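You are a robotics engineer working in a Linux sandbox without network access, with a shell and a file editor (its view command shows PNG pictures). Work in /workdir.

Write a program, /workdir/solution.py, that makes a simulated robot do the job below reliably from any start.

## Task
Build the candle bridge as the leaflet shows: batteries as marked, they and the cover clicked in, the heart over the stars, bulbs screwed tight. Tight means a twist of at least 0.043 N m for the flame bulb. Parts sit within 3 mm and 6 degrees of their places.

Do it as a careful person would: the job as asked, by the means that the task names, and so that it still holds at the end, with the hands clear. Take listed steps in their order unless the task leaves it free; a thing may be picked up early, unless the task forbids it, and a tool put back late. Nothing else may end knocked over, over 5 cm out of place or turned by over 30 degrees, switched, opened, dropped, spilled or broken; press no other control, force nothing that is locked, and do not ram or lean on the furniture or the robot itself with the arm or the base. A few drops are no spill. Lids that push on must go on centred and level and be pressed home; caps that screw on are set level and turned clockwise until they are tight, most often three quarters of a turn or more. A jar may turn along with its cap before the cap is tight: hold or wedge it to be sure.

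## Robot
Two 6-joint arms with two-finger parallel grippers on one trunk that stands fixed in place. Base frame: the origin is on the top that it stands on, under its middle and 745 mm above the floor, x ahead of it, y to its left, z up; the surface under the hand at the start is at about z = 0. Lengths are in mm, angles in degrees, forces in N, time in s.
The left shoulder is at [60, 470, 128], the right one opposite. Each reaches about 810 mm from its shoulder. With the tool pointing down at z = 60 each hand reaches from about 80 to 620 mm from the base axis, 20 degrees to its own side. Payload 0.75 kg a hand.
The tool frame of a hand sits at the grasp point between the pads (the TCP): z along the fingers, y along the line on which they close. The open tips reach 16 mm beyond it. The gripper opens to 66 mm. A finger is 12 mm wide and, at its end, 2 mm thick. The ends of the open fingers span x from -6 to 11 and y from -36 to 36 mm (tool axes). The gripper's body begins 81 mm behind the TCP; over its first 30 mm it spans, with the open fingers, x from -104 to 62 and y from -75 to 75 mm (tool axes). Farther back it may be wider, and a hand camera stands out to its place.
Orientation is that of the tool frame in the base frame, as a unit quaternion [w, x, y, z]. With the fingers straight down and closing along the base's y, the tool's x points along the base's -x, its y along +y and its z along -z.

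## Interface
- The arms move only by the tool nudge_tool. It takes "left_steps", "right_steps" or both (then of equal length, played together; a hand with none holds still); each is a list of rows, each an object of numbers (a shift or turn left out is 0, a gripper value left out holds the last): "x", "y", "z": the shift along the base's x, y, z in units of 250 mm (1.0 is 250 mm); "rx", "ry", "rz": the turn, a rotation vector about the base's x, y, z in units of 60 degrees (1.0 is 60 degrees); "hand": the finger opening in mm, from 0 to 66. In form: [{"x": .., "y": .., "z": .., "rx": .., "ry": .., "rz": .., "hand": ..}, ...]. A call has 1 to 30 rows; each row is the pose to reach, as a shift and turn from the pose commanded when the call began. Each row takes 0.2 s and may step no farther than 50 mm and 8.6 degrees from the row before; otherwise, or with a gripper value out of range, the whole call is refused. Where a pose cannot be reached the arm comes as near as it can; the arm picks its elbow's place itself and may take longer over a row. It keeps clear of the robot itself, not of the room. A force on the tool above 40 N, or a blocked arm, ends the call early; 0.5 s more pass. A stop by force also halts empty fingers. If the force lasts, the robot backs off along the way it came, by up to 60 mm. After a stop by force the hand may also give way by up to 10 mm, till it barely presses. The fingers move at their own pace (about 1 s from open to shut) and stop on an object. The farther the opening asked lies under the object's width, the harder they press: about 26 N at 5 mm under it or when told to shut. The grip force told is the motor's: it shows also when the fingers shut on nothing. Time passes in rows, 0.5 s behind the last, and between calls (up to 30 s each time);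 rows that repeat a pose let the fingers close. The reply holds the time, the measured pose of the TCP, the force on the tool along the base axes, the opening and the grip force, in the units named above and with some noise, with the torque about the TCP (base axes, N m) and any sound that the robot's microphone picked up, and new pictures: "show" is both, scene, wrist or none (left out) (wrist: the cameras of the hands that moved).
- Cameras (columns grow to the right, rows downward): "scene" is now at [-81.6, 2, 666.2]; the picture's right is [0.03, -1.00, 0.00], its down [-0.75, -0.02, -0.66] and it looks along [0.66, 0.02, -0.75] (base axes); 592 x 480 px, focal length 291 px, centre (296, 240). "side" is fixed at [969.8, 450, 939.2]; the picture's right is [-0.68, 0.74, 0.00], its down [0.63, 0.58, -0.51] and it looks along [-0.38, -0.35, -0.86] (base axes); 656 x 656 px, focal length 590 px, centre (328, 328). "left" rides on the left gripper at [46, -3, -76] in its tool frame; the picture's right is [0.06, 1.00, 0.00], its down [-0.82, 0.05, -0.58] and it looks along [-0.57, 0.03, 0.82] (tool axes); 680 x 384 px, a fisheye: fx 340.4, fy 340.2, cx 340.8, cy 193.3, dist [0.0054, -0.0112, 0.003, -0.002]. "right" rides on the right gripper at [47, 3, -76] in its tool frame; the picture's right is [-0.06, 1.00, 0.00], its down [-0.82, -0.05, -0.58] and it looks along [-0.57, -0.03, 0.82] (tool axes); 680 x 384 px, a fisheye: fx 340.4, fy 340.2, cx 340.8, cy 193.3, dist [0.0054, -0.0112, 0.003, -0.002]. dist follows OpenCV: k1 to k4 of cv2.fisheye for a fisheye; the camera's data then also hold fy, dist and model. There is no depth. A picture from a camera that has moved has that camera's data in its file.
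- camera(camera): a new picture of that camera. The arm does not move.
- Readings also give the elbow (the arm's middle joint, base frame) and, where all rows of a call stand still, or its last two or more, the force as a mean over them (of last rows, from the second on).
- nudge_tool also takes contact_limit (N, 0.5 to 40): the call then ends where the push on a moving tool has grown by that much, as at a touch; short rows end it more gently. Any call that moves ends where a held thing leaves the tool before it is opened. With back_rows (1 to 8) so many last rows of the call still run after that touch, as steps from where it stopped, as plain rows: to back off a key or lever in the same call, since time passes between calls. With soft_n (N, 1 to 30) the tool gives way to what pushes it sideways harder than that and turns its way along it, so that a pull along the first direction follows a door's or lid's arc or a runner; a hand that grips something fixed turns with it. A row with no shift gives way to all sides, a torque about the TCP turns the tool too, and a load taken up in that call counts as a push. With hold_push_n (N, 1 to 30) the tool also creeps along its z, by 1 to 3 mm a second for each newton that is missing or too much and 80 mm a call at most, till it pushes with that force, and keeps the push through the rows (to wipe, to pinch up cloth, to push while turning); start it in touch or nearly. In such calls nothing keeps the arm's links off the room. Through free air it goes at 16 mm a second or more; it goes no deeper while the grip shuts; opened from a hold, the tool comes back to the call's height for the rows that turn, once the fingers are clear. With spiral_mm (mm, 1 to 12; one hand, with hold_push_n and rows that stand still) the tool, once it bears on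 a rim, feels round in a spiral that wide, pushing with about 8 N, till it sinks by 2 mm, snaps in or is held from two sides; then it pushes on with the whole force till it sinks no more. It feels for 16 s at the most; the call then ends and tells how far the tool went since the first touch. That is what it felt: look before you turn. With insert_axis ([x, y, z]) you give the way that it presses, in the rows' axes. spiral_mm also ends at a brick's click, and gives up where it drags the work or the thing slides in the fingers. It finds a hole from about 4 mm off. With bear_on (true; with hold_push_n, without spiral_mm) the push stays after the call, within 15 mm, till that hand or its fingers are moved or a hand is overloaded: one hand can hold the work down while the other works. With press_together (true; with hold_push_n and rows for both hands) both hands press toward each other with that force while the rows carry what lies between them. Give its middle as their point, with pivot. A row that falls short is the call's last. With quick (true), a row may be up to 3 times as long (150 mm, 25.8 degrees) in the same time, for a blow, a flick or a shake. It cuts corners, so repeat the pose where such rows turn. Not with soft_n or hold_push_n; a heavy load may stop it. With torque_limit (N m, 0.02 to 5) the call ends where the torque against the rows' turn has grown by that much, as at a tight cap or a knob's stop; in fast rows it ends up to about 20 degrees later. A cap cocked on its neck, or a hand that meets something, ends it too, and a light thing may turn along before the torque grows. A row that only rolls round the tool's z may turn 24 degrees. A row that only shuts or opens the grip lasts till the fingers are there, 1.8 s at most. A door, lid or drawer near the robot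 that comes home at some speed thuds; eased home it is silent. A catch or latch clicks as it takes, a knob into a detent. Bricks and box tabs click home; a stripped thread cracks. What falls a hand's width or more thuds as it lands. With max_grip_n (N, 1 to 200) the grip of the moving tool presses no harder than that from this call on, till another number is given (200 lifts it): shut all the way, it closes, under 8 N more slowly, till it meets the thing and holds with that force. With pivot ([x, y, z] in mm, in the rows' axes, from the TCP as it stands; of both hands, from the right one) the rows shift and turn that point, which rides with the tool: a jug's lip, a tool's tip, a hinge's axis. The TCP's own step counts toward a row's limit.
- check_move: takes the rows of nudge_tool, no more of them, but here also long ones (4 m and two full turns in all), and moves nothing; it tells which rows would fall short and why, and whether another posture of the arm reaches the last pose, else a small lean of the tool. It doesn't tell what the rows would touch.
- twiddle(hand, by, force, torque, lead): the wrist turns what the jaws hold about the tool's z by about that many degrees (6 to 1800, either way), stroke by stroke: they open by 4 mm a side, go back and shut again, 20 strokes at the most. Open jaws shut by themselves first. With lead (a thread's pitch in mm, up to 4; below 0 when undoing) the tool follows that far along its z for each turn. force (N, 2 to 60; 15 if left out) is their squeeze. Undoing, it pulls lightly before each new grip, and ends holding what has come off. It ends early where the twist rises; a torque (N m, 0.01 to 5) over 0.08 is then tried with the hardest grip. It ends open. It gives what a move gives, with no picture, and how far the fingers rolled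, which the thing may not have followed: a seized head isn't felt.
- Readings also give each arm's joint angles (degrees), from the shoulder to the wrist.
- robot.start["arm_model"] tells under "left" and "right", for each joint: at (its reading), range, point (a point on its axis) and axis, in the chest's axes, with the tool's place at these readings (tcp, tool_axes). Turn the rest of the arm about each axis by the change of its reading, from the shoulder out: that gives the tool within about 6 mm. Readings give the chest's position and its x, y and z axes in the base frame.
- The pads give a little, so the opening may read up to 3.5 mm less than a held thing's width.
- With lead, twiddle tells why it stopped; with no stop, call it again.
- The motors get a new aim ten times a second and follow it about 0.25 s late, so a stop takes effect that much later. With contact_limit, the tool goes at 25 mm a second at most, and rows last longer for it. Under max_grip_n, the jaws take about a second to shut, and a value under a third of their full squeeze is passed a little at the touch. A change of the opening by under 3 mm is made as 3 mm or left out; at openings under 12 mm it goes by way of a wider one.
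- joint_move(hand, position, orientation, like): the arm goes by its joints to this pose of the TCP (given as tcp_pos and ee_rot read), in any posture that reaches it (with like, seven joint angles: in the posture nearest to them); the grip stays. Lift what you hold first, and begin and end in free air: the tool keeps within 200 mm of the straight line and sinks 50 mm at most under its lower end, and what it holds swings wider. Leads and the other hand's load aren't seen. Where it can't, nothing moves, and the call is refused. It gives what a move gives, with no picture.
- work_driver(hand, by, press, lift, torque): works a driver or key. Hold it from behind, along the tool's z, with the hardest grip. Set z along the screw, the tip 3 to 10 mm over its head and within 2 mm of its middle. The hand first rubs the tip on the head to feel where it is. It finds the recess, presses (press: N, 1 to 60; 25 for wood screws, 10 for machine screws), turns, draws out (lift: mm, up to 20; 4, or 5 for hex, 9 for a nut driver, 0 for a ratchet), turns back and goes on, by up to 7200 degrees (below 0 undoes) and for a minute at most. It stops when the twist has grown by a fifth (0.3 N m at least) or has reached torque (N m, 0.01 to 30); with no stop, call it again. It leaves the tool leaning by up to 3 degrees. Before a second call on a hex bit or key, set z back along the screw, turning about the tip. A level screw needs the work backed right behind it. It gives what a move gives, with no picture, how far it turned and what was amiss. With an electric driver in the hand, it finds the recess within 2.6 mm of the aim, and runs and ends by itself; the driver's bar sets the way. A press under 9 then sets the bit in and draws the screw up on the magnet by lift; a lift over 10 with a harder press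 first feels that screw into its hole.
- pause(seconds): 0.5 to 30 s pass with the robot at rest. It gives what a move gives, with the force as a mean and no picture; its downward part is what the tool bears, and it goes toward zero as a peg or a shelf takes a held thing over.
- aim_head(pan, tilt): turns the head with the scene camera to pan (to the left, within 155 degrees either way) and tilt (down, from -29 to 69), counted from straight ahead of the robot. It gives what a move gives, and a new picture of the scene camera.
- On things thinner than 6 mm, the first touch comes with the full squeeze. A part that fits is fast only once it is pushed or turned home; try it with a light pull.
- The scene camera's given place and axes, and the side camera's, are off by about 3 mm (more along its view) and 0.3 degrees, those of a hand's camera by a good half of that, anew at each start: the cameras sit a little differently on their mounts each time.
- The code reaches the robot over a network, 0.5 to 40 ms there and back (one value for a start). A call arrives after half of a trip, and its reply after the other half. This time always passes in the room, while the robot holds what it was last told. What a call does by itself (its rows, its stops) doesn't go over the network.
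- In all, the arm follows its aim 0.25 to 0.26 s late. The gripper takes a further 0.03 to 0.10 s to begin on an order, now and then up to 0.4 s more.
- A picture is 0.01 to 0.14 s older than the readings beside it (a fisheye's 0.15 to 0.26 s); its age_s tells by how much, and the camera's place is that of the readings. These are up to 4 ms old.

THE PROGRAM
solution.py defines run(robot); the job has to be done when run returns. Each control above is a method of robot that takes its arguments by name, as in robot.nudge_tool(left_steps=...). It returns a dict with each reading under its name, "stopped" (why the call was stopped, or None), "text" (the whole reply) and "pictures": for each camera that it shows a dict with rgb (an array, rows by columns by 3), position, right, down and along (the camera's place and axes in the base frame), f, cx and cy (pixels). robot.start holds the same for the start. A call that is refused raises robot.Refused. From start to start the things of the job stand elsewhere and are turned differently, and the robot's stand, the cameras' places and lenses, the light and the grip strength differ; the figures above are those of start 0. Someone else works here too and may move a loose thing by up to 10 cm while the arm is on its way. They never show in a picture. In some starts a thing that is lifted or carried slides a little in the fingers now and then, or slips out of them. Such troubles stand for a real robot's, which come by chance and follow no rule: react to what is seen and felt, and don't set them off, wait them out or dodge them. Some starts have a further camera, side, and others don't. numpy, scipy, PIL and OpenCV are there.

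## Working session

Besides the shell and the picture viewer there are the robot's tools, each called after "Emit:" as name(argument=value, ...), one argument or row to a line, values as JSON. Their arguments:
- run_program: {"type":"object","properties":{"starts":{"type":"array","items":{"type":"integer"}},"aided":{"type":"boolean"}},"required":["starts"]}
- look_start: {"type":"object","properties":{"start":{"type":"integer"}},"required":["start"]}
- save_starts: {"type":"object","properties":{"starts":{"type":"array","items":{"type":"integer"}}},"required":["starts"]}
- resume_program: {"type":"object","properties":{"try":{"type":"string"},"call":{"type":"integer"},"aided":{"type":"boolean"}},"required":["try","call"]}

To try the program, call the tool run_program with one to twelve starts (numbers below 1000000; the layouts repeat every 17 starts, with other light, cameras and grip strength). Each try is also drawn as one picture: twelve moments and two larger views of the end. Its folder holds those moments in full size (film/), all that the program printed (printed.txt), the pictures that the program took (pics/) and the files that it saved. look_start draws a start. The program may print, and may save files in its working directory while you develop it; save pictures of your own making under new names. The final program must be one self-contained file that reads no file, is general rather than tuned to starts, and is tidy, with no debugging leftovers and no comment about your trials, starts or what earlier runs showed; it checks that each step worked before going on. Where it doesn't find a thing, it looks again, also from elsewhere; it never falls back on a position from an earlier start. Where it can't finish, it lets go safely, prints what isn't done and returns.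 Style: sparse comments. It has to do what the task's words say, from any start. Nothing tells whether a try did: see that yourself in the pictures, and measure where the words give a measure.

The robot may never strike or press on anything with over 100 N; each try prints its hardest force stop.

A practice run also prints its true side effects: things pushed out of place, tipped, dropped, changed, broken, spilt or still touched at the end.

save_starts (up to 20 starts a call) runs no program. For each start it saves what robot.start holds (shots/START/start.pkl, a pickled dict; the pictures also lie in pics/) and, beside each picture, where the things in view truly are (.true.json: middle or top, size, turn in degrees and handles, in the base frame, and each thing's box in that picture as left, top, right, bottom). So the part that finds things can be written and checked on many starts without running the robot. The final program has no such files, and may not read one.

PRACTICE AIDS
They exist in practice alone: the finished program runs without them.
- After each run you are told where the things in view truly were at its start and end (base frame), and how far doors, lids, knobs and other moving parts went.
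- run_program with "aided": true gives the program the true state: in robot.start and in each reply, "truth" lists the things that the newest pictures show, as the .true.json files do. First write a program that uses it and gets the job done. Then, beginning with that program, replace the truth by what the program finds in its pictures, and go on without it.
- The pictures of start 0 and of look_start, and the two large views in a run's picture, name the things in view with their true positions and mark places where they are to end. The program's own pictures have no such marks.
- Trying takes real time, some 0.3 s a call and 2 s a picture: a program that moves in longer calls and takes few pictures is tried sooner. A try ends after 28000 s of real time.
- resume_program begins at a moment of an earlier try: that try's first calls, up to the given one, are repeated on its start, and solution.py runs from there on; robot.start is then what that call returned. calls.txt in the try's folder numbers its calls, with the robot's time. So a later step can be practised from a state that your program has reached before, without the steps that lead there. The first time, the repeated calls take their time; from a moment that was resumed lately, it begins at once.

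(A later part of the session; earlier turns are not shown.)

```bash
cd /workdir; ls; cat tmp/exp.py; wc -l src/*; tail -30 solution.py
```

```text
__pycache__
dev
old
pics
runs
shots
solution.py
src
start0
tmp
def run(robot):
    cell = [(1, .8), (2, .2), (2, .4), (2, .6), (2, .8), (3, .9)]
    part = [None, None, None, (1, .8), (2, .15), (2, .35), (2, .55), (2, .75), (2, .95), (4, .9)]
    plan = {'plinth': [None, (2, .5)], 'cover': [(2, .5), (3, .2), (3, .5), (3, .8), (4, .9)]}
    plan.update({'battery %d' % i: cell for i in (1, 2, 3)})
    plan.update({'%s %d' % (k, i): part for k in ('ring', 'sleeve', 'bulb') for i in (1, 3, 5)})
    drops(robot, plan, skip=('tightening', 'last look', 'ring 2', 'ring 4', 'sleeve 2', 'sleeve 4', 'bulb 2', 'bulb 4'))
  127 src/10_geom.py
  283 src/20_shapes.py
  209 src/30_view.py
   63 src/35_find.py
  308 src/40_arm.py
  158 src/45_bench.py
  273 src/50_job.py
  633 src/60_steps.py
 2054 total
    todo = resume is None; res = []
    try:
        for name, step in job.steps():
            if not todo:
                todo = name == resume.split('/')[1]
                continue
            if any(name.startswith(s) for s in skip) or only and name not in only: continue
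            if name == 'cover' and any('LOST' in r for r in res): continue
            say('STEP', name); _STEP[0] = name; _NF[0] = 0; c = _PLAN.get(name)
            with _ctx.redirect_stdout(_LOG): ok = job.attempt(name, step, 6)
            if c or not ok: res.append('%s%s %s' % (name, c or '', 'ok' if ok else 'LOST'))
            if not ok:
                say('GAVE UP', name)
                job.finish()
                if _AIDED[0]: say('TRUTH', [t for t in truth(robot) if name.split()[0][:4] in t[0]])
                if name in ('survey', 'plinth', 'markings', 'heart', 'arch'): break
                job.finish()
            save(job, name)
            if name == until: break
        job.finish()
    except Exception:
        say(_tb.format_exc()); print(_tb.format_exc()[-300:])
    say('RESULT', res); print(sum('ok' in r for r in res), 'ok;', [r for r in res if 'LOST' in r])
def run(robot):
    cell = [(1, .8), (2, .2), (2, .4), (2, .6), (2, .8), (3, .9)]
    part = [None, None, None, (1, .8), (2, .15), (2, .35), (2, .55), (2, .75), (2, .95), (4, .9)]
    plan = {'plinth': [None, (2, .5)], 'cover': [(2, .5), (3, .2), (3, .5), (3, .8), (4, .9)]}
    plan.update({'battery %d' % i: cell for i in (1, 2, 3)})
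    plan.update({'%s %d' % (k, i): part for k in ('ring', 'sleeve', 'bulb') for i in (1, 3, 5)})
    drops(robot, plan, skip=('tightening', 'last look', 'ring 2', 'ring 4', 'sleeve 2', 'sleeve 4', 'bulb 2', 'bulb 4'))
```

```bash
cd /workdir; mkdir -p old/src_033; cp src/* old/src_033/; cat dev/devlib.py
```

```text
import contextlib as _ctx, pickle, time, sys as _sys, copyreg as _copyreg, traceback as _tb
np.set_printoptions(precision=1, suppress=True, linewidth=200)
_LOG = open('notes.txt', 'w')
_R = [None]; _BASE = [0]; _AIDED = [False]; _JOB = [None]; _VERB = [True]
def say(*a):
    print(*a, file=_LOG); _LOG.flush()
def ncall(): return _BASE[0] + _R[0].n
def _who(k=2, n=3):
    out = []
    f = _sys._getframe(k)
    while f and len(out) < n:
        name = f.f_code.co_name
        if not name.startswith('_') and name not in ('run', 'attempt', '<lambda>', '<genexpr>', '<listcomp>', 'wrapped'): out.append(name)
        f = f.f_back
    return '<'.join(out)
def state(arm, tag=''):
    r = arm.reply; T = arm.pose
    say(ncall(), tag, arm.side[0], pos(T), 'F', np.array(r.get(arm.side + '_mean force', r[arm.side + '_wrist_force'])), 'tq %.2f' % arm.twist, 'open', arm.opening,
        ('held ' + str(pos(arm.held.pose))) if arm.held else '', arm.stopped or '', r.get('heard') or '')
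def truth(robot, name=None):
    r = robot.camera(camera='side' if 'side' in robot.start['pictures'] else 'scene')
    return [(t['name'], t['centre'], t['yaw'], t['tilt']) for t in r.get('truth', []) if name is None or name in t['name']]
_nfit = [0]
_fit_init = Fit.__init__
def _logged_fit(self, view, shape, pose, slack, camera=True, search=True):
    _fit_init(self, view, shape, pose, slack, camera, search)
    _nfit[0] += 1
    im = (255 * (view.rgb[:, :, ::-1] / 255.) ** .75).astype(np.uint8); im = cv2.resize(im, None, fx=2, fy=2, interpolation=cv2.INTER_CUBIC)
    q, out, kind, _ = self._edges(self.z)
    if len(q) >= 4:
        off, sure = self._offsets(q, out, kind, 2.5)
        for u, ok in zip(view.pixels(q), (sure > .3) & (abs(off) < 1.2)):
            cv2.circle(im, tuple(int(v) for v in np.round(((u + .5) * 2 - .5) * 8)), 8, (0, 255, 0) if ok else (0, 0, 255), -1, cv2.LINE_AA, 3)
    text = '%d %s %d/%d' % (_nfit[0], _who(2, 3), self.matched, self.seen)
    cv2.putText(im, text, (5, im.shape[0] - 10), 0, .8, (255, 255, 255), 2)
    cv2.imwrite('fit%03d.jpg' % _nfit[0], im, [1, 80])
    say(ncall(), '   fit', text, 'sc %.2f' % self.scatter, 'moved', twist_between(pose, self.pose), *(('cam', twist_between(view.pose, self.camera)) if self.k else ()))
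Fit.__init__ = _logged_fit

def _wrap(cls, name, after):
    f = getattr(cls, name)
    def wrapped(self, *a, **k):
        r = f(self, *a, **k); after(self, r, *a, **k); return r
    setattr(cls, name, wrapped)
_wrap(Arm, 'follow', lambda s, r, poses: state(s, '%s miss %s' % (_who(3, 3), twist_between(poses[-1], s.pose)[:3])))
_wrap(Arm, 'settle', lambda s, r, T, *a, **k: state(s, 'settle %s %s' % (r, twist_between(T, s.pose))))
_wrap(Arm, 'bear', lambda s, r, T, force, *a, **k: state(s, 'bear %s' % force))
_wrap(Arm, 'fingers', lambda s, r, o, **k: state(s, 'fingers %s' % o))
_wrap(Arm, 'roll', lambda s, r, a, **k: say(ncall(), 'roll %.1f twist %.3f' % (a, s.twist), pos(s.pose), s.opening, s.stopped or ''))
_wrap(Bench, 'choose', lambda s, r, arm, *a, **k: say(ncall(), 'choose', _who(3, 2), r.keywords if isinstance(r, partial) else pos(r) if np.ndim(r) == 2 else np.array(r)))
_wrap(Job, 'offset', lambda s, r, arm, thing, *a: say(ncall(), 'OFFSET', thing.kind, r))
_contrast = contrast
def contrast(*a):
    r = _contrast(*a); say(ncall(), 'CONTRAST', _who(2, 2), '%.2f' % r); return r
_take = Arm.take
def _logged_take(self, reply):
    _take(self, reply)
    if reply.get('heard') and _R[0]: say(ncall(), 'HEARD', reply['heard'])
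    if reply.get('stopped') and _R[0]: say(ncall(), 'STOPPED', reply['stopped'], reply[self.side + '_wrist_force'])
Arm.take = _logged_take
_trouble_init = Trouble.__init__
def _logged_trouble(self, *a):
    _trouble_init(self, *a); say(ncall(), 'TROUBLE', _who(2, 4), *a)
Trouble.__init__ = _logged_trouble

_OURS = ('Job', 'Arm', 'Thing', 'Shape', 'View')
class _P(pickle.Pickler):
    def persistent_id(self, o):
        return o.__name__ if isinstance(o, type) and o.__name__ in _OURS else None
    def reducer_override(self, o):
        if type(o).__name__ in _OURS:
            d = dict(o.__dict__)
            if 'robot' in d: d['robot'] = None
            if type(o).__name__ == 'View': d.update(rgb=np.zeros(o.rgb.shape, np.uint8), log=None, _slopes={})
            if type(o).__name__ == 'Arm': d['reply'] = {k: v for k, v in o.reply.items() if k != 'pictures'}
            return (_copyreg._reconstructor, (type(o), object, None), d)
        return NotImplemented
class _U(pickle.Unpickler):
    def persistent_load(self, n): return globals()[n]
def save(job, name):
    job._call = ncall()
    with open(name.replace(' ', '_') + '.ckpt', 'wb') as f: _P(f).dump(job)
    say('CHECKPOINT', name, 'call', ncall(), 't', max(job.left.reply['t'], job.right.reply['t']), 'cpu %.0f' % time.process_time())
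def load(robot, path):
    job = _U(open('/workdir/runs/' + path.replace(' ', '_') + '.ckpt', 'rb')).load(); job.robot = job.left.robot = job.right.robot = robot
    _BASE[0] = job._call
    for t in job.things:
        make = {'ring': ring_shape, 'bulb': bulb_shape, 'battery': cell_shape, 'arch': arch_shape}.get(t.kind)
        if make: t.shape = make()
    return job
def begin(robot):
    _AIDED[0] = 'truth' in robot.start
    _R[0] = _Logged(robot)
    return _R[0]

_attempt = Job.attempt
def drive(robot, resume=None, until=None, skip=()):
    """resume = 'RUN/step done last'"""
    robot = begin(robot)
    job = load(robot, resume) if resume else Job(robot)
    _JOB[0] = job
    todo = resume is None
    try:
        for name, step in job.steps():
            if not todo:
                todo = name == resume.split('/')[1]
                continue
            if any(name.startswith(s) for s in skip): continue
            say('STEP', name)
            if not job.attempt(name, step):
                say('GAVE UP', name); print('GAVE UP', name)
                job.finish()
                return
            if not name.startswith('clearing'): save(job, name)
            if name == until: break
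        else: job.finish()
        say('DONE'); print('DONE', ncall())
    except Exception:
        say(_tb.format_exc()); print(_tb.format_exc()[-400:])


_DROPPED = []; _PLAN = {}; _STEP = [None]; _NF = [0]
def drops(robot, plan, resume=None, until=None, skip=('tightening', 'last look'), only=None):
    """plan: step name -> list of (nth carrying move, share of it) to choose from; the fingers open there once."""
    seed = int(abs(np.sum(robot.start['right_tcp_pos']) * 10 + robot.start['pictures'].get('scene', {'rgb': np.zeros(1)})['rgb'].sum())) % 100000
    rng = np.random.default_rng(seed)
    for k, v in plan.items():
        c = v[rng.integers(len(v))]
        if c: _PLAN[k] = c
    send = Arm.send
    def dropping(self, commands, hand=None, **o):
        c = _PLAN.get(_STEP[0])
        if c and self.held and hand is None and 'follow' in _who(2, 1):
            _NF[0] += 1
            if _NF[0] == c[0]:
                del _PLAN[_STEP[0]]
                k = max(1, int(c[1] * (len(commands) - 2)))
                commands = (commands + commands[-1:] * 4)[:k + 4]
                if len(commands) > 22:
                    send(self, commands[:-16]); commands = commands[-16:]
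                parts = list(Arm._rows(self, commands, None))
                if len(parts) == 1:
                    end, steps = parts[0]
                    steps = [dict(s, hand=self.span + 9.) if n >= len(steps) - 4 else s for n, s in enumerate(steps)]
                    self.take(self.robot.nudge_tool(**{self.side + '_steps': steps})); self.rest()
                    say(ncall(), 'DEVDROP', _STEP[0], c, pos(self.held.pose)); _DROPPED.append(self.held)
                    self.fingers(0); self.dropped = self.let_go()
                    raise Trouble('the thing slipped out')
        return send(self, commands, hand, **o)
    Arm.send = dropping
    search = Hands.search; misses = {}
    def searching(self, arm, thing):
        if misses.get(id(thing), 0) >= 1: raise Trouble('(no second search)')
        try: search(self, arm, thing)
        except Trouble:
            misses[id(thing)] = misses.get(id(thing), 0) + 1; raise
        say(ncall(), 'FOUND', thing.kind, pos(thing.pose), 'x', thing.pose[:3, 0], 'z', thing.pose[:3, 2])
    Hands.search = searching
    robot = begin(robot)
    job = load(robot, resume) if resume else Job(robot)
    todo = resume is None; res = []
    try:
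        for name, step in job.steps():
            if not todo:
                todo = name == resume.split('/')[1]
                continue
            if any(name.startswith(s) for s in skip) or only and name not in only: continue
            if name == 'cover' and any('LOST' in r for r in res): continue
            say('STEP', name); _STEP[0] = name; _NF[0] = 0; c = _PLAN.get(name)
            with _ctx.redirect_stdout(_LOG): ok = job.attempt(name, step, 6)
            if c or not ok: res.append('%s%s %s' % (name, c or '', 'ok' if ok else 'LOST'))
            if not ok:
                say('GAVE UP', name)
                job.finish()
                if _AIDED[0]: say('TRUTH', [t for t in truth(robot) if name.split()[0][:4] in t[0]])
                if name in ('survey', 'plinth', 'markings', 'heart', 'arch'): break
                job.finish()
            save(job, name)
            if name == until: break
        job.finish()
    except Exception:
        say(_tb.format_exc()); print(_tb.format_exc()[-300:])
    say('RESULT', res); print(sum('ok' in r for r in res), 'ok;', [r for r in res if 'LOST' in r])
```

Emit:
run_program(
  starts=[1,2,3,4,5,6,8,9,10,11,12,13],
  aided=true,
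)

```text
start 1: the program ran to its end; ended at 2567 s after 1243 calls; force stops 0; side effects: bridge cell1 on the floor; picture: runs/033_start1/film.png
truly, at the start (base frame, mm): candle plinth middle [429.0, 76.0, 21.0], turned 103.0 degrees; stepped arch middle [487.0, -345.0, 101.0], turned -178.0 degrees; drip ring middle [598.0, 320.0, 10.0], turned 90.0 degrees; candle sleeve middle [598.0, 395.0, 37.0], turned 90.0 degrees; drip ring middle [534.0, 320.0, 10.0], turned 90.0 degrees; candle sleeve middle [534.0, 395.0, 37.0], turned 90.0 degrees; drip ring middle [470.0, 320.0, 10.0], turned 90.0 degrees; candle sleeve middle [470.0, 395.0, 37.0], turned 90.0 degrees; drip ring middle [406.0, 320.0, 10.0], turned 90.0 degrees; candle sleeve middle [406.0, 395.0, 37.0], turned 90.0 degrees; drip ring middle [342.0, 320.0, 10.0], turned 90.0 degrees; candle sleeve middle [342.0, 395.0, 37.0], turned 90.0 degrees; blue battery middle [597.0, -180.0, 17.0], turned 92.0 degrees; blue battery middle [527.0, -183.0, 17.0], turned 92.0 degrees; blue battery middle [457.0, -186.0, 17.0], turned 92.0 degrees; battery cover middle [484.0, -268.0, 15.0], turned -178.0 degrees
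truly, at the end (base frame, mm): 
7 ok; ['battery 3(2, 0.8) LOST', 'ring 5(2, 0.55) LOST', 'ring 3(2, 0.75) LOST', 'sleeve 3(2, 0.95) LOST']

start 2: the program ran to its end; ended at 2076 s after 1029 calls; force stops 0; side effects: bridge cell1 on the floor; picture: runs/033_start2/film.png
truly, at the start (base frame, mm): candle plinth middle [479.0, 62.0, 21.0], turned 93.0 degrees; stepped arch middle [478.0, -337.0, 101.0], turned -180.0 degrees; drip ring middle [598.0, 320.0, 10.0], turned 90.0 degrees; candle sleeve middle [598.0, 395.0, 37.0], turned 90.0 degrees; drip ring middle [534.0, 320.0, 10.0], turned 90.0 degrees; candle sleeve middle [534.0, 395.0, 37.0], turned 90.0 degrees; drip ring middle [470.0, 320.0, 10.0], turned 90.0 degrees; candle sleeve middle [470.0, 395.0, 37.0], turned 90.0 degrees; drip ring middle [406.0, 320.0, 10.0], turned 90.0 degrees; candle sleeve middle [406.0, 395.0, 37.0], turned 90.0 degrees; drip ring middle [342.0, 320.0, 10.0], turned 90.0 degrees; candle sleeve middle [342.0, 395.0, 37.0], turned 90.0 degrees; blue battery middle [594.0, -177.0, 17.0], turned 90.0 degrees; blue battery middle [524.0, -177.0, 17.0], turned 90.0 degrees; blue battery middle [454.0, -177.0, 17.0], turned 90.0 degrees; battery cover middle [478.0, -260.0, 15.0], turned -180.0 degrees
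truly, at the end (base frame, mm): candle plinth middle [326.0, 51.0, 21.0], turned 90.0 degrees; stepped arch middle [325.0, 52.0, 121.0], turned 90.0 degrees; drip ring middle [325.0, 52.0, 153.0], turned 19.0 degrees; candle sleeve middle [324.0, 52.0, 183.0], turned 19.0 degrees; drip ring middle [532.0, 321.0, 10.0], turned 90.0 degrees; candle sleeve middle [533.0, 396.0, 37.0], turned 90.0 degrees; drip ring middle [468.0, 321.0, 10.0], turned 90.0 degrees; candle sleeve middle [469.0, 396.0, 37.0], turned 90.0 degrees; drip ring middle [384.0, -45.0, 6.0], turned -24.0 degrees; candle sleeve middle [324.0, -68.0, 110.0], turned 23.0 degrees; drip ring middle [326.0, 172.0, 83.0], turned 86.0 degrees; candle sleeve middle [326.0, 172.0, 113.0], turned 64.0 degrees; blue battery middle [714.0, 102.0, -732.0], turned -170.0 degrees; blue battery middle [326.0, 51.0, 21.0], turned 90.0 degrees; blue battery middle [325.0, -10.0, 21.0], turned 90.0 degrees; battery cover middle [478.0, -260.0, 15.0], turned 180.0 degrees
10 ok; ['battery 3(2, 0.8) LOST', 'ring 1(4, 0.9) LOST']

start 3: the program ran to its end; ended at 2716 s after 1275 calls; force stops 0; side effects: bridge bulb4 on the floor; picture: runs/033_start3/film.png
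truly, at the start (base frame, mm): candle plinth middle [484.0, 70.0, 21.0], turned 92.0 degrees; stepped arch middle [477.0, -339.0, 101.0], turned -178.0 degrees; drip ring middle [613.0, 328.0, 10.0], turned 91.0 degrees; candle sleeve middle [611.0, 403.0, 37.0], turned 91.0 degrees; drip ring middle [549.0, 327.0, 10.0], turned 91.0 degrees; candle sleeve middle [547.0, 402.0, 37.0], turned 91.0 degrees; drip ring middle [485.0, 326.0, 10.0], turned 91.0 degrees; candle sleeve middle [483.0, 400.0, 37.0], turned 91.0 degrees; drip ring middle [421.0, 324.0, 10.0], turned 91.0 degrees; candle sleeve middle [419.0, 399.0, 37.0], turned 91.0 degrees; drip ring middle [357.0, 323.0, 10.0], turned 91.0 degrees; candle sleeve middle [355.0, 398.0, 37.0], turned 91.0 degrees; blue battery middle [587.0, -174.0, 17.0], turned 92.0 degrees; blue battery middle [517.0, -177.0, 17.0], turned 92.0 degrees; blue battery middle [447.0, -180.0, 17.0], turned 92.0 degrees; battery cover middle [474.0, -262.0, 15.0], turned -178.0 degrees
truly, at the end (base frame, mm): candle plinth middle [319.0, 61.0, 21.0], turned 87.0 degrees; stepped arch middle [319.0, 62.0, 121.0], turned 87.0 degrees; drip ring middle [318.0, 62.0, 153.0], turned 96.0 degrees; candle sleeve middle [319.0, 62.0, 183.0], turned 35.0 degrees; drip ring middle [552.0, 324.0, 10.0], turned 91.0 degrees; candle sleeve middle [550.0, 399.0, 37.0], turned 91.0 degrees; drip ring middle [488.0, 322.0, 10.0], turned 91.0 degrees; candle sleeve middle [486.0, 397.0, 37.0], turned 91.0 degrees; drip ring middle [430.0, -27.0, 6.0], turned -139.0 degrees; candle sleeve middle [311.0, -58.0, 110.0], turned 32.0 degrees; drip ring middle [326.0, 182.0, 83.0], turned 21.0 degrees; candle sleeve middle [326.0, 182.0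, 113.0], turned 22.0 degrees; battery cover middle [319.0, 61.0, 48.0], turned 87.0 degrees; flame bulb middle [380.0, 87.0, 25.0], turned 24.0 degrees; flame bulb middle [549.0, 474.0, 29.0], turned 91.0 degrees; flame bulb middle [312.0, -58.0, 167.0], turned -127.0 degrees
10 ok; ['ring 1(2, 0.75) LOST', 'bulb 3(2, 0.75) LOST']

start 4: the program ran to its end; ended at 1797 s after 949 calls; force stops 0; side effects: none; picture: runs/033_start4/film.png
truly, at the start (base frame, mm): candle plinth middle [507.0, 51.0, 21.0], turned 110.0 degrees; stepped arch middle [483.0, -353.0, 101.0], turned -177.0 degrees; drip ring middle [601.0, 304.0, 10.0], turned 89.0 degrees; candle sleeve middle [602.0, 379.0, 37.0], turned 89.0 degrees; drip ring middle [537.0, 305.0, 10.0], turned 89.0 degrees; candle sleeve middle [538.0, 380.0, 37.0], turned 89.0 degrees; drip ring middle [473.0, 307.0, 10.0], turned 89.0 degrees; candle sleeve middle [474.0, 382.0, 37.0], turned 89.0 degrees; drip ring middle [409.0, 308.0, 10.0], turned 89.0 degrees; candle sleeve middle [410.0, 383.0, 37.0], turned 89.0 degrees; drip ring middle [345.0, 309.0, 10.0], turned 89.0 degrees; candle sleeve middle [346.0, 384.0, 37.0], turned 89.0 degrees; blue battery middle [591.0, -187.0, 17.0], turned 93.0 degrees; blue battery middle [521.0, -191.0, 17.0], turned 93.0 degrees; blue battery middle [451.0, -194.0, 17.0], turned 93.0 degrees; battery cover middle [479.0, -276.0, 15.0], turned -177.0 degrees
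truly, at the end (base frame, mm): candle plinth middle [328.0, 52.0, 21.0], turned 85.0 degrees; stepped arch middle [328.0, 52.0, 121.0], turned 85.0 degrees; drip ring middle [401.0, 68.0, 6.0], turned 5.0 degrees; candle sleeve middle [328.0, 53.0, 180.0], turned 31.0 degrees; drip ring middle [537.0, 306.0, 10.0], turned 89.0 degrees; candle sleeve middle [538.0, 381.0, 37.0], turned 89.0 degrees; drip ring middle [473.0, 307.0, 10.0], turned 89.0 degrees; candle sleeve middle [474.0, 382.0, 37.0], turned 89.0 degrees; drip ring middle [317.0, -67.0, 83.0], turned 3.0 degrees; candle sleeve middle [317.0, -67.0, 113.0], turned 10.0 degrees; drip ring middle [339.0, 172.0, 83.0], turned 157.0 degrees; candle sleeve middle [339.0, 172.0, 113.0], turned 20.0 degrees; battery cover middle [328.0, 52.0, 49.0], turned 85.0 degrees; flame bulb middle [328.0, 52.0, 237.0], turned 20.0 degrees; flame bulb middle [539.0, 456.0, 29.0], turned 89.0 degrees; flame bulb middle [475.0, 457.0, 29.0], turned 89.0 degrees
7 ok; ['cover(4, 0.9) LOST', 'ring 3(2, 0.75) LOST', 'bulb 1(2, 0.55) LOST']

start 5: the program ran to its end; ended at 2183 s after 1003 calls; force stops 0; side effects: none; picture: runs/033_start5/film.png
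truly, at the start (base frame, mm): candle plinth middle [449.0, 59.0, 21.0], turned 79.0 degrees; stepped arch middle [491.0, -349.0, 101.0], turned -177.0 degrees; drip ring middle [611.0, 314.0, 10.0], turned 89.0 degrees; candle sleeve middle [613.0, 389.0, 37.0], turned 89.0 degrees; drip ring middle [547.0, 316.0, 10.0], turned 89.0 degrees; candle sleeve middle [549.0, 391.0, 37.0], turned 89.0 degrees; drip ring middle [483.0, 317.0, 10.0], turned 89.0 degrees; candle sleeve middle [485.0, 392.0, 37.0], turned 89.0 degrees; drip ring middle [419.0, 319.0, 10.0], turned 89.0 degrees; candle sleeve middle [421.0, 394.0, 37.0], turned 89.0 degrees; drip ring middle [355.0, 321.0, 10.0], turned 89.0 degrees; candle sleeve middle [357.0, 396.0, 37.0], turned 89.0 degrees; blue battery middle [597.0, -182.0, 17.0], turned 93.0 degrees; blue battery middle [527.0, -186.0, 17.0], turned 93.0 degrees; blue battery middle [457.0, -190.0, 17.0], turned 93.0 degrees; battery cover middle [486.0, -272.0, 15.0], turned -177.0 degrees
truly, at the end (base frame, mm): candle plinth middle [319.0, 47.0, 21.0], turned 87.0 degrees; stepped arch middle [319.0, 47.0, 121.0], turned 87.0 degrees; drip ring middle [319.0, 48.0, 153.0], turned 12.0 degrees; candle sleeve middle [320.0, 48.0, 183.0], turned 11.0 degrees; drip ring middle [546.0, 315.0, 10.0], turned 89.0 degrees; candle sleeve middle [549.0, 390.0, 37.0], turned 89.0 degrees; drip ring middle [483.0, 317.0, 10.0], turned 89.0 degrees; candle sleeve middle [485.0, 392.0, 37.0], turned 89.0 degrees; drip ring middle [314.0, -72.0, 83.0], turned 3.0 degrees; candle sleeve middle [251.0, -46.0, 48.0], turned 15.0 degrees; drip ring middle [325.0, 167.0, 83.0], turned 66.0 degrees; candle sleeve middle [325.0, 167.0, 113.0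], turned 38.0 degrees; blue battery middle [322.0, 108.0, 22.0], turned 87.0 degrees; blue battery middle [319.0, 47.0, 21.0], turned 87.0 degrees; blue battery middle [369.0, -75.0, 13.0], turned 93.0 degrees; battery cover middle [487.0, -271.0, 15.0], turned -177.0 degrees
7 ok; ['battery 1(2, 0.6) LOST', 'sleeve 1(2, 0.95) LOST', 'bulb 5(2, 0.15) LOST']

start 6: the program ran to its end; ended at 534 s after 204 calls; force stops 0; side effects: none; picture: runs/033_start6/film.png
truly, at the start (base frame, mm): candle plinth middle [491.0, 79.0, 21.0], turned 98.0 degrees; stepped arch middle [484.0, -327.0, 101.0], turned 179.0 degrees; drip ring middle [603.0, 321.0, 10.0], turned 89.0 degrees; candle sleeve middle [603.0, 396.0, 37.0], turned 89.0 degrees; drip ring middle [539.0, 322.0, 10.0], turned 89.0 degrees; candle sleeve middle [539.0, 397.0, 37.0], turned 89.0 degrees; drip ring middle [475.0, 323.0, 10.0], turned 89.0 degrees; candle sleeve middle [475.0, 398.0, 37.0], turned 89.0 degrees; drip ring middle [411.0, 324.0, 10.0], turned 89.0 degrees; candle sleeve middle [411.0, 399.0, 37.0], turned 89.0 degrees; drip ring middle [347.0, 324.0, 10.0], turned 89.0 degrees; candle sleeve middle [347.0, 399.0, 37.0], turned 89.0 degrees; blue battery middle [603.0, -169.0, 17.0], turned 89.0 degrees; blue battery middle [533.0, -168.0, 17.0], turned 89.0 degrees; blue battery middle [463.0, -167.0, 17.0], turned 89.0 degrees; battery cover middle [486.0, -250.0, 15.0], turned 179.0 degrees
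truly, at the end (base frame, mm): candle plinth middle [320.0, 72.0, 21.0], turned 94.0 degrees; stepped arch middle [485.0, -327.0, 101.0], turned 179.0 degrees; drip ring middle [603.0, 321.0, 10.0], turned 89.0 degrees; candle sleeve middle [603.0, 396.0, 37.0], turned 89.0 degrees; drip ring middle [539.0, 322.0, 10.0], turned 89.0 degrees; candle sleeve middle [539.0, 397.0, 37.0], turned 89.0 degrees; drip ring middle [475.0, 323.0, 10.0], turned 89.0 degrees; candle sleeve middle [475.0, 398.0, 37.0], turned 89.0 degrees; drip ring middle [411.0, 324.0, 10.0], turned 89.0 degrees; candle sleeve middle [411.0, 399.0, 37.0], turned 89.0 degrees; drip ring middle [347.0, 324.0, 10.0], turned 89.0 degrees; candle sleeve middle [347.0, 399.0, 37.0], turned 89.0 degrees; blue battery middle [604.0, -169.0, 17.0], turned 89.0 degrees; blue battery middle [382.0, 3.0, 13.0], turned 85.0 degrees; blue battery middle [324.0, 11.0, 21.0], turned 94.0 degrees; battery cover middle [487.0, -250.0, 15.0], turned 179.0 degrees
1], cv2.INTER_LINEAR, borderMode=cv2.BORDER_REPLICATE)
           ~~~~~~~~~^^^^^^^^^^^^^^^^^^^^^^^^^^^^^^^^^^^^^^^^^^^^^^^^^^^^^^^^^^^^^^^^^^^^^^^^^^^^^^^^^^
cv2.error: OpenCV(4.12.0) /io/opencv/modules/imgproc/src/imgwarp.cpp:1703: error: (-215:Assertion failed) !_map1.empty() in function 'remap'


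2 ok; []

start 8: the program ran to its end; ended at 2901 s after 1344 calls; force stops 0; side effects: none; picture: runs/033_start8/film.png
truly, at the start (base frame, mm): candle plinth middle [436.0, 68.0, 21.0], turned 85.0 degrees; stepped arch middle [480.0, -335.0, 101.0], turned 178.0 degrees; drip ring middle [602.0, 313.0, 10.0], turned 87.0 degrees; candle sleeve middle [605.0, 387.0, 37.0], turned 87.0 degrees; drip ring middle [538.0, 315.0, 10.0], turned 87.0 degrees; candle sleeve middle [541.0, 390.0, 37.0], turned 87.0 degrees; drip ring middle [474.0, 318.0, 10.0], turned 87.0 degrees; candle sleeve middle [477.0, 393.0, 37.0], turned 87.0 degrees; drip ring middle [410.0, 321.0, 10.0], turned 87.0 degrees; candle sleeve middle [413.0, 396.0, 37.0], turned 87.0 degrees; drip ring middle [346.0, 324.0, 10.0], turned 87.0 degrees; candle sleeve middle [349.0, 399.0, 37.0], turned 87.0 degrees; blue battery middle [601.0, -178.0, 17.0], turned 88.0 degrees; blue battery middle [531.0, -176.0, 17.0], turned 88.0 degrees; blue battery middle [461.0, -174.0, 17.0], turned 88.0 degrees; battery cover middle [482.0, -258.0, 15.0], turned 178.0 degrees
truly, at the end (base frame, mm): candle plinth middle [297.0, 58.0, 21.0], turned 90.0 degrees; stepped arch middle [297.0, 58.0, 121.0], turned 90.0 degrees; drip ring middle [254.0, -37.0, 30.0], turned -90.0 degrees; candle sleeve middle [234.0, 56.0, 57.0], turned 17.0 degrees; drip ring middle [537.0, 316.0, 10.0], turned 88.0 degrees; candle sleeve middle [540.0, 391.0, 37.0], turned 88.0 degrees; drip ring middle [473.0, 318.0, 10.0], turned 88.0 degrees; candle sleeve middle [477.0, 393.0, 37.0], turned 88.0 degrees; drip ring middle [297.0, -62.0, 83.0], turned 62.0 degrees; candle sleeve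 middle [249.0, -92.0, 33.0], turned -180.0 degrees; drip ring middle [297.0, 179.0, 83.0], turned 26.0 degrees; candle sleeve middle [297.0, 179.0, 113.0], turned -26.0 degrees; battery cover middle [297.0, 58.0, 48.0], turned 90.0 degrees; flame bulb middle [297.0, 58.0, 237.0], turned -123.0 degrees; flame bulb middle [544.0, 465.0, 29.0], turned 88.0 degrees; flame bulb middle [480.0, 468.0, 29.0], turned 88.0 degrees
8 ok; ['ring 1(2, 0.95) LOST', 'ring 3(4, 0.9) LOST', 'sleeve 1(2, 0.95) LOST', 'sleeve 3(2, 0.95) LOST', 'bulb 1(2, 0.95) LOST']

start 9: the program ran to its end; ended at 2134 s after 1097 calls; force stops 0; side effects: none; picture: runs/033_start9/film.png
truly, at the start (base frame, mm): candle plinth middle [502.0, 78.0, 21.0], turned 85.0 degrees; stepped arch middle [464.0, -334.0, 101.0], turned 178.0 degrees; drip ring middle [602.0, 336.0, 10.0], turned 92.0 degrees; candle sleeve middle [599.0, 411.0, 37.0], turned 92.0 degrees; drip ring middle [538.0, 333.0, 10.0], turned 92.0 degrees; candle sleeve middle [535.0, 408.0, 37.0], turned 92.0 degrees; drip ring middle [474.0, 331.0, 10.0], turned 92.0 degrees; candle sleeve middle [471.0, 406.0, 37.0], turned 92.0 degrees; drip ring middle [410.0, 328.0, 10.0], turned 92.0 degrees; candle sleeve middle [407.0, 403.0, 37.0], turned 92.0 degrees; drip ring middle [346.0, 326.0, 10.0], turned 92.0 degrees; candle sleeve middle [343.0, 401.0, 37.0], turned 92.0 degrees; blue battery middle [586.0, -179.0, 17.0], turned 88.0 degrees; blue battery middle [516.0, -176.0, 17.0], turned 88.0 degrees; blue battery middle [446.0, -173.0, 17.0], turned 88.0 degrees; battery cover middle [467.0, -257.0, 15.0], turned 178.0 degrees
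truly, at the end (base frame, mm): candle plinth middle [294.0, 83.0, 21.0], turned 93.0 degrees; stepped arch middle [294.0, 83.0, 121.0], turned 93.0 degrees; drip ring middle [243.0, 61.0, 33.0], turned 4.0 degrees; candle sleeve middle [294.0, 83.0, 180.0], turned 10.0 degrees; drip ring middle [538.0, 333.0, 10.0], turned 92.0 degrees; candle sleeve middle [535.0, 408.0, 37.0], turned 92.0 degrees; drip ring middle [474.0, 331.0, 10.0], turned 92.0 degrees; candle sleeve middle [471.0, 406.0, 37.0], turned 92.0 degrees; drip ring middle [300.0, -36.0, 83.0], turned 11.0 degrees; candle sleeve middle [300.0, -36.0, 113.0], turned 12.0 degrees; drip ring middle [288.0, 203.0, 83.0], turned 20.0 degrees; candle sleeve middle [288.0, 202.0, 113.0], turned 21.0 degrees; battery cover middle [294.0, 83.0, 48.0], turned 92.0 degrees; flame bulb middle [294.0, 83.0, 237.0], turned 30.0 degrees; flame bulb middle [532.0, 483.0, 29.0], turned 92.0 degrees; flame bulb middle [468.0, 480.0, 29.0], turned 92.0 degrees
8 ok; ['ring 3(2, 0.95) LOST']

start 10: the program ran to its end; ended at 2203 s after 1080 calls; force stops 0; side effects: none; picture: runs/033_start10/film.png
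truly, at the start (base frame, mm): candle plinth middle [423.0, 65.0, 21.0], turned 83.0 degrees; stepped arch middle [474.0, -346.0, 101.0], turned -178.0 degrees; drip ring middle [614.0, 331.0, 10.0], turned 94.0 degrees; candle sleeve middle [609.0, 406.0, 37.0], turned 94.0 degrees; drip ring middle [551.0, 326.0, 10.0], turned 94.0 degrees; candle sleeve middle [545.0, 401.0, 37.0], turned 94.0 degrees; drip ring middle [487.0, 321.0, 10.0], turned 94.0 degrees; candle sleeve middle [481.0, 396.0, 37.0], turned 94.0 degrees; drip ring middle [423.0, 317.0, 10.0], turned 94.0 degrees; candle sleeve middle [417.0, 391.0, 37.0], turned 94.0 degrees; drip ring middle [359.0, 312.0, 10.0], turned 94.0 degrees; candle sleeve middle [354.0, 387.0, 37.0], turned 94.0 degrees; blue battery middle [585.0, -182.0, 17.0], turned 92.0 degrees; blue battery middle [515.0, -184.0, 17.0], turned 92.0 degrees; blue battery middle [445.0, -187.0, 17.0], turned 92.0 degrees; battery cover middle [471.0, -269.0, 15.0], turned -178.0 degrees
truly, at the end (base frame, mm): candle plinth middle [309.0, 54.0, 21.0], turned 89.0 degrees; stepped arch middle [309.0, 55.0, 121.0], turned 89.0 degrees; drip ring middle [309.0, 55.0, 153.0], turned 86.0 degrees; candle sleeve middle [309.0, 55.0, 183.0], turned 114.0 degrees; drip ring middle [551.0, 326.0, 10.0], turned 95.0 degrees; candle sleeve middle [545.0, 401.0, 37.0], turned 95.0 degrees; drip ring middle [487.0, 321.0, 10.0], turned 95.0 degrees; candle sleeve middle [481.0, 395.0, 37.0], turned 95.0 degrees; drip ring middle [395.0, 242.0, 6.0], turned 82.0 degrees; candle sleeve middle [306.0, -65.0, 110.0], turned 4.0 degrees; drip ring middle [311.0, 175.0, 83.0], turned 19.0 degrees; candle sleeve middle [311.0, 175.0, 113.0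], turned 20.0 degrees; blue battery middle [310.0, 115.0, 21.0], turned 89.0 degrees; blue battery middle [309.0, 54.0, 21.0], turned 89.0 degrees; blue battery middle [308.0, -7.0, 21.0], turned 90.0 degrees; battery cover middle [453.0, -139.0, 26.0], turned 172.0 degrees
7 ok; ['cover(3, 0.2) LOST', 'ring 1(2, 0.55) LOST', 'bulb 3(2, 0.75) LOST']

start 11: the program ran to its end; ended at 2941 s after 1214 calls; force stops 0; side effects: none; picture: runs/033_start11/film.png
truly, at the start (base frame, mm): candle plinth middle [516.0, 80.0, 21.0], turned 92.0 degrees; stepped arch middle [470.0, -340.0, 101.0], turned -180.0 degrees; drip ring middle [606.0, 336.0, 10.0], turned 92.0 degrees; candle sleeve middle [604.0, 411.0, 37.0], turned 92.0 degrees; drip ring middle [542.0, 334.0, 10.0], turned 92.0 degrees; candle sleeve middle [540.0, 409.0, 37.0], turned 92.0 degrees; drip ring middle [478.0, 332.0, 10.0], turned 92.0 degrees; candle sleeve middle [476.0, 407.0, 37.0], turned 92.0 degrees; drip ring middle [414.0, 330.0, 10.0], turned 92.0 degrees; candle sleeve middle [412.0, 405.0, 37.0], turned 92.0 degrees; drip ring middle [350.0, 328.0, 10.0], turned 92.0 degrees; candle sleeve middle [348.0, 403.0, 37.0], turned 92.0 degrees; blue battery middle [586.0, -180.0, 17.0], turned 90.0 degrees; blue battery middle [516.0, -180.0, 17.0], turned 90.0 degrees; blue battery middle [446.0, -180.0, 17.0], turned 90.0 degrees; battery cover middle [470.0, -263.0, 15.0], turned -180.0 degrees
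truly, at the end (base frame, mm): candle plinth middle [315.0, 62.0, 21.0], turned 92.0 degrees; stepped arch middle [316.0, 63.0, 121.0], turned 92.0 degrees; drip ring middle [315.0, 63.0, 153.0], turned 13.0 degrees; candle sleeve middle [315.0, 62.0, 183.0], turned 12.0 degrees; drip ring middle [542.0, 334.0, 10.0], turned 92.0 degrees; candle sleeve middle [540.0, 409.0, 37.0], turned 92.0 degrees; drip ring middle [479.0, 332.0, 10.0], turned 92.0 degrees; candle sleeve middle [476.0, 407.0, 37.0], turned 92.0 degrees; drip ring middle [282.0, 10.0, 48.0], turned 11.0 degrees; candle sleeve middle [320.0, -57.0, 110.0], turned 39.0 degrees; drip ring middle [311.0, 183.0, 83.0], turned 19.0 degrees; candle sleeve middle [311.0, 183.0, 113.0], turned 16.0 degrees; blue battery middle [371.0, 51.0, 13.0], turned 86.0 degrees; blue battery middle [315.0, 62.0, 21.0], turned 92.0 degrees; blue battery middle [374.0, -55.0, 13.0], turned 90.0 degrees; battery cover middle [470.0, -263.0, 15.0], turned 180.0 degrees
4 ok; ['battery 1(2, 0.6) LOST', 'battery 3(2, 0.6) LOST', 'ring 1(2, 0.75) LOST', 'bulb 5(2, 0.55) LOST', 'bulb 1(2, 0.55) LOST']

start 12: the program ran to its end; ended at 1897 s after 993 calls; force stops 0; side effects: none; picture: runs/033_start12/film.png
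truly, at the start (base frame, mm): candle plinth middle [462.0, 80.0, 21.0], turned 83.0 degrees; stepped arch middle [488.0, -335.0, 101.0], turned 178.0 degrees; drip ring middle [596.0, 325.0, 10.0], turned 89.0 degrees; candle sleeve middle [598.0, 400.0, 37.0], turned 89.0 degrees; drip ring middle [532.0, 326.0, 10.0], turned 89.0 degrees; candle sleeve middle [534.0, 401.0, 37.0], turned 89.0 degrees; drip ring middle [468.0, 327.0, 10.0], turned 89.0 degrees; candle sleeve middle [470.0, 402.0, 37.0], turned 89.0 degrees; drip ring middle [404.0, 329.0, 10.0], turned 89.0 degrees; candle sleeve middle [406.0, 404.0, 37.0], turned 89.0 degrees; drip ring middle [340.0, 330.0, 10.0], turned 89.0 degrees; candle sleeve middle [342.0, 405.0, 37.0], turned 89.0 degrees; blue battery middle [609.0, -179.0, 17.0], turned 88.0 degrees; blue battery middle [539.0, -177.0, 17.0], turned 88.0 degrees; blue battery middle [469.0, -175.0, 17.0], turned 88.0 degrees; battery cover middle [490.0, -259.0, 15.0], turned 178.0 degrees
truly, at the end (base frame, mm): candle plinth middle [324.0, 63.0, 21.0], turned 92.0 degrees; stepped arch middle [324.0, 64.0, 121.0], turned 92.0 degrees; drip ring middle [324.0, 64.0, 153.0], turned 34.0 degrees; candle sleeve middle [597.0, 400.0, 37.0], turned 89.0 degrees; drip ring middle [532.0, 326.0, 10.0], turned 89.0 degrees; candle sleeve middle [533.0, 401.0, 37.0], turned 89.0 degrees; drip ring middle [468.0, 327.0, 10.0], turned 89.0 degrees; candle sleeve middle [469.0, 402.0, 37.0], turned 89.0 degrees; drip ring middle [328.0, -56.0, 83.0], turned 21.0 degrees; candle sleeve middle [405.0, 403.0, 37.0], turned 89.0 degrees; drip ring middle [320.0, 184.0, 83.0], turned 117.0 degrees; candle sleeve middle [414.0, 79.0, 10.0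], turned 73.0 degrees; battery cover middle [324.0, 63.0, 48.0], turned 92.0 degrees; flame bulb middle [324.0, 64.0, 237.0], turned -55.0 degrees; flame bulb middle [534.0, 476.0, 29.0], turned 89.0 degrees; flame bulb middle [471.0, 477.0, 29.0], turned 89.0 degrees
clearing the hands: no clear way for the left arm
clearing the hands: no clear way for the left arm
clearing the hands: no clear way for the left arm
clearing the hands: no clear way for the left arm
clearing the hands: no clear way for the left arm
clearing the hands: no clear way for the left arm
clearing the hands: no clear way for the left arm
clearing the hands: no clear way for the left arm
clearing the hands: no clear way for the left arm
clearing the hands: no clear way for the left arm
clearing the hands: no clear way for the left arm
clearing the hands: no clear way for the left arm
clearing the hands: no clear way for the left arm
clearing the hands: no clear way for the left arm
clearing the hands: no clear way for the left arm
clearing the hands: no clear way for the left arm
clearing the hands: no clear way for the left arm
clearing the hands: no clear way for the left arm
8 ok; ['sleeve 5(4, 0.9) LOST', 'sleeve 1(2, 0.15) LOST', 'sleeve 3 LOST', 'bulb 5(1, 0.8) LOST']

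start 13: the program ran to its end; ended at 2133 s after 1074 calls; force stops 0; side effects: none; picture: runs/033_start13/film.png
truly, at the start (base frame, mm): candle plinth middle [470.0, 70.0, 21.0], turned 90.0 degrees; stepped arch middle [493.0, -326.0, 101.0], turned -180.0 degrees; drip ring middle [614.0, 314.0, 10.0], turned 91.0 degrees; candle sleeve middle [612.0, 389.0, 37.0], turned 91.0 degrees; drip ring middle [550.0, 313.0, 10.0], turned 91.0 degrees; candle sleeve middle [548.0, 388.0, 37.0], turned 91.0 degrees; drip ring middle [486.0, 311.0, 10.0], turned 91.0 degrees; candle sleeve middle [484.0, 386.0, 37.0], turned 91.0 degrees; drip ring middle [422.0, 309.0, 10.0], turned 91.0 degrees; candle sleeve middle [420.0, 384.0, 37.0], turned 91.0 degrees; drip ring middle [358.0, 308.0, 10.0], turned 91.0 degrees; candle sleeve middle [356.0, 383.0, 37.0], turned 91.0 degrees; blue battery middle [608.0, -165.0, 17.0], turned 90.0 degrees; blue battery middle [538.0, -166.0, 17.0], turned 90.0 degrees; blue battery middle [468.0, -166.0, 17.0], turned 90.0 degrees; battery cover middle [492.0, -249.0, 15.0], turned -180.0 degrees
truly, at the end (base frame, mm): candle plinth middle [309.0, 57.0, 21.0], turned 90.0 degrees; stepped arch middle [310.0, 57.0, 121.0], turned 90.0 degrees; drip ring middle [391.0, 53.0, 14.0], turned 158.0 degrees; candle sleeve middle [310.0, 57.0, 180.0], turned 5.0 degrees; drip ring middle [550.0, 313.0, 10.0], turned 91.0 degrees; candle sleeve middle [548.0, 387.0, 37.0], turned 91.0 degrees; drip ring middle [486.0, 311.0, 10.0], turned 91.0 degrees; candle sleeve middle [484.0, 386.0, 37.0], turned 91.0 degrees; drip ring middle [375.0, 53.0, 6.0], turned 38.0 degrees; candle sleeve middle [309.0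, -63.0, 110.0], turned 11.0 degrees; drip ring middle [309.0, 176.0, 83.0], turned 20.0 degrees; candle sleeve middle [309.0, 177.0, 113.0], turned 19.0 degrees; battery cover middle [309.0, 57.0, 48.0], turned 90.0 degrees; flame bulb middle [310.0, 57.0, 237.0], turned 90.0 degrees; flame bulb middle [546.0, 462.0, 29.0], turned 91.0 degrees; flame bulb middle [482.0, 461.0, 29.0], turned 91.0 degrees
6 ok; ['ring 1(2, 0.75) LOST', 'ring 3(2, 0.75) LOST', 'bulb 5(2, 0.95) LOST', 'bulb 1(2, 0.75) LOST']
```

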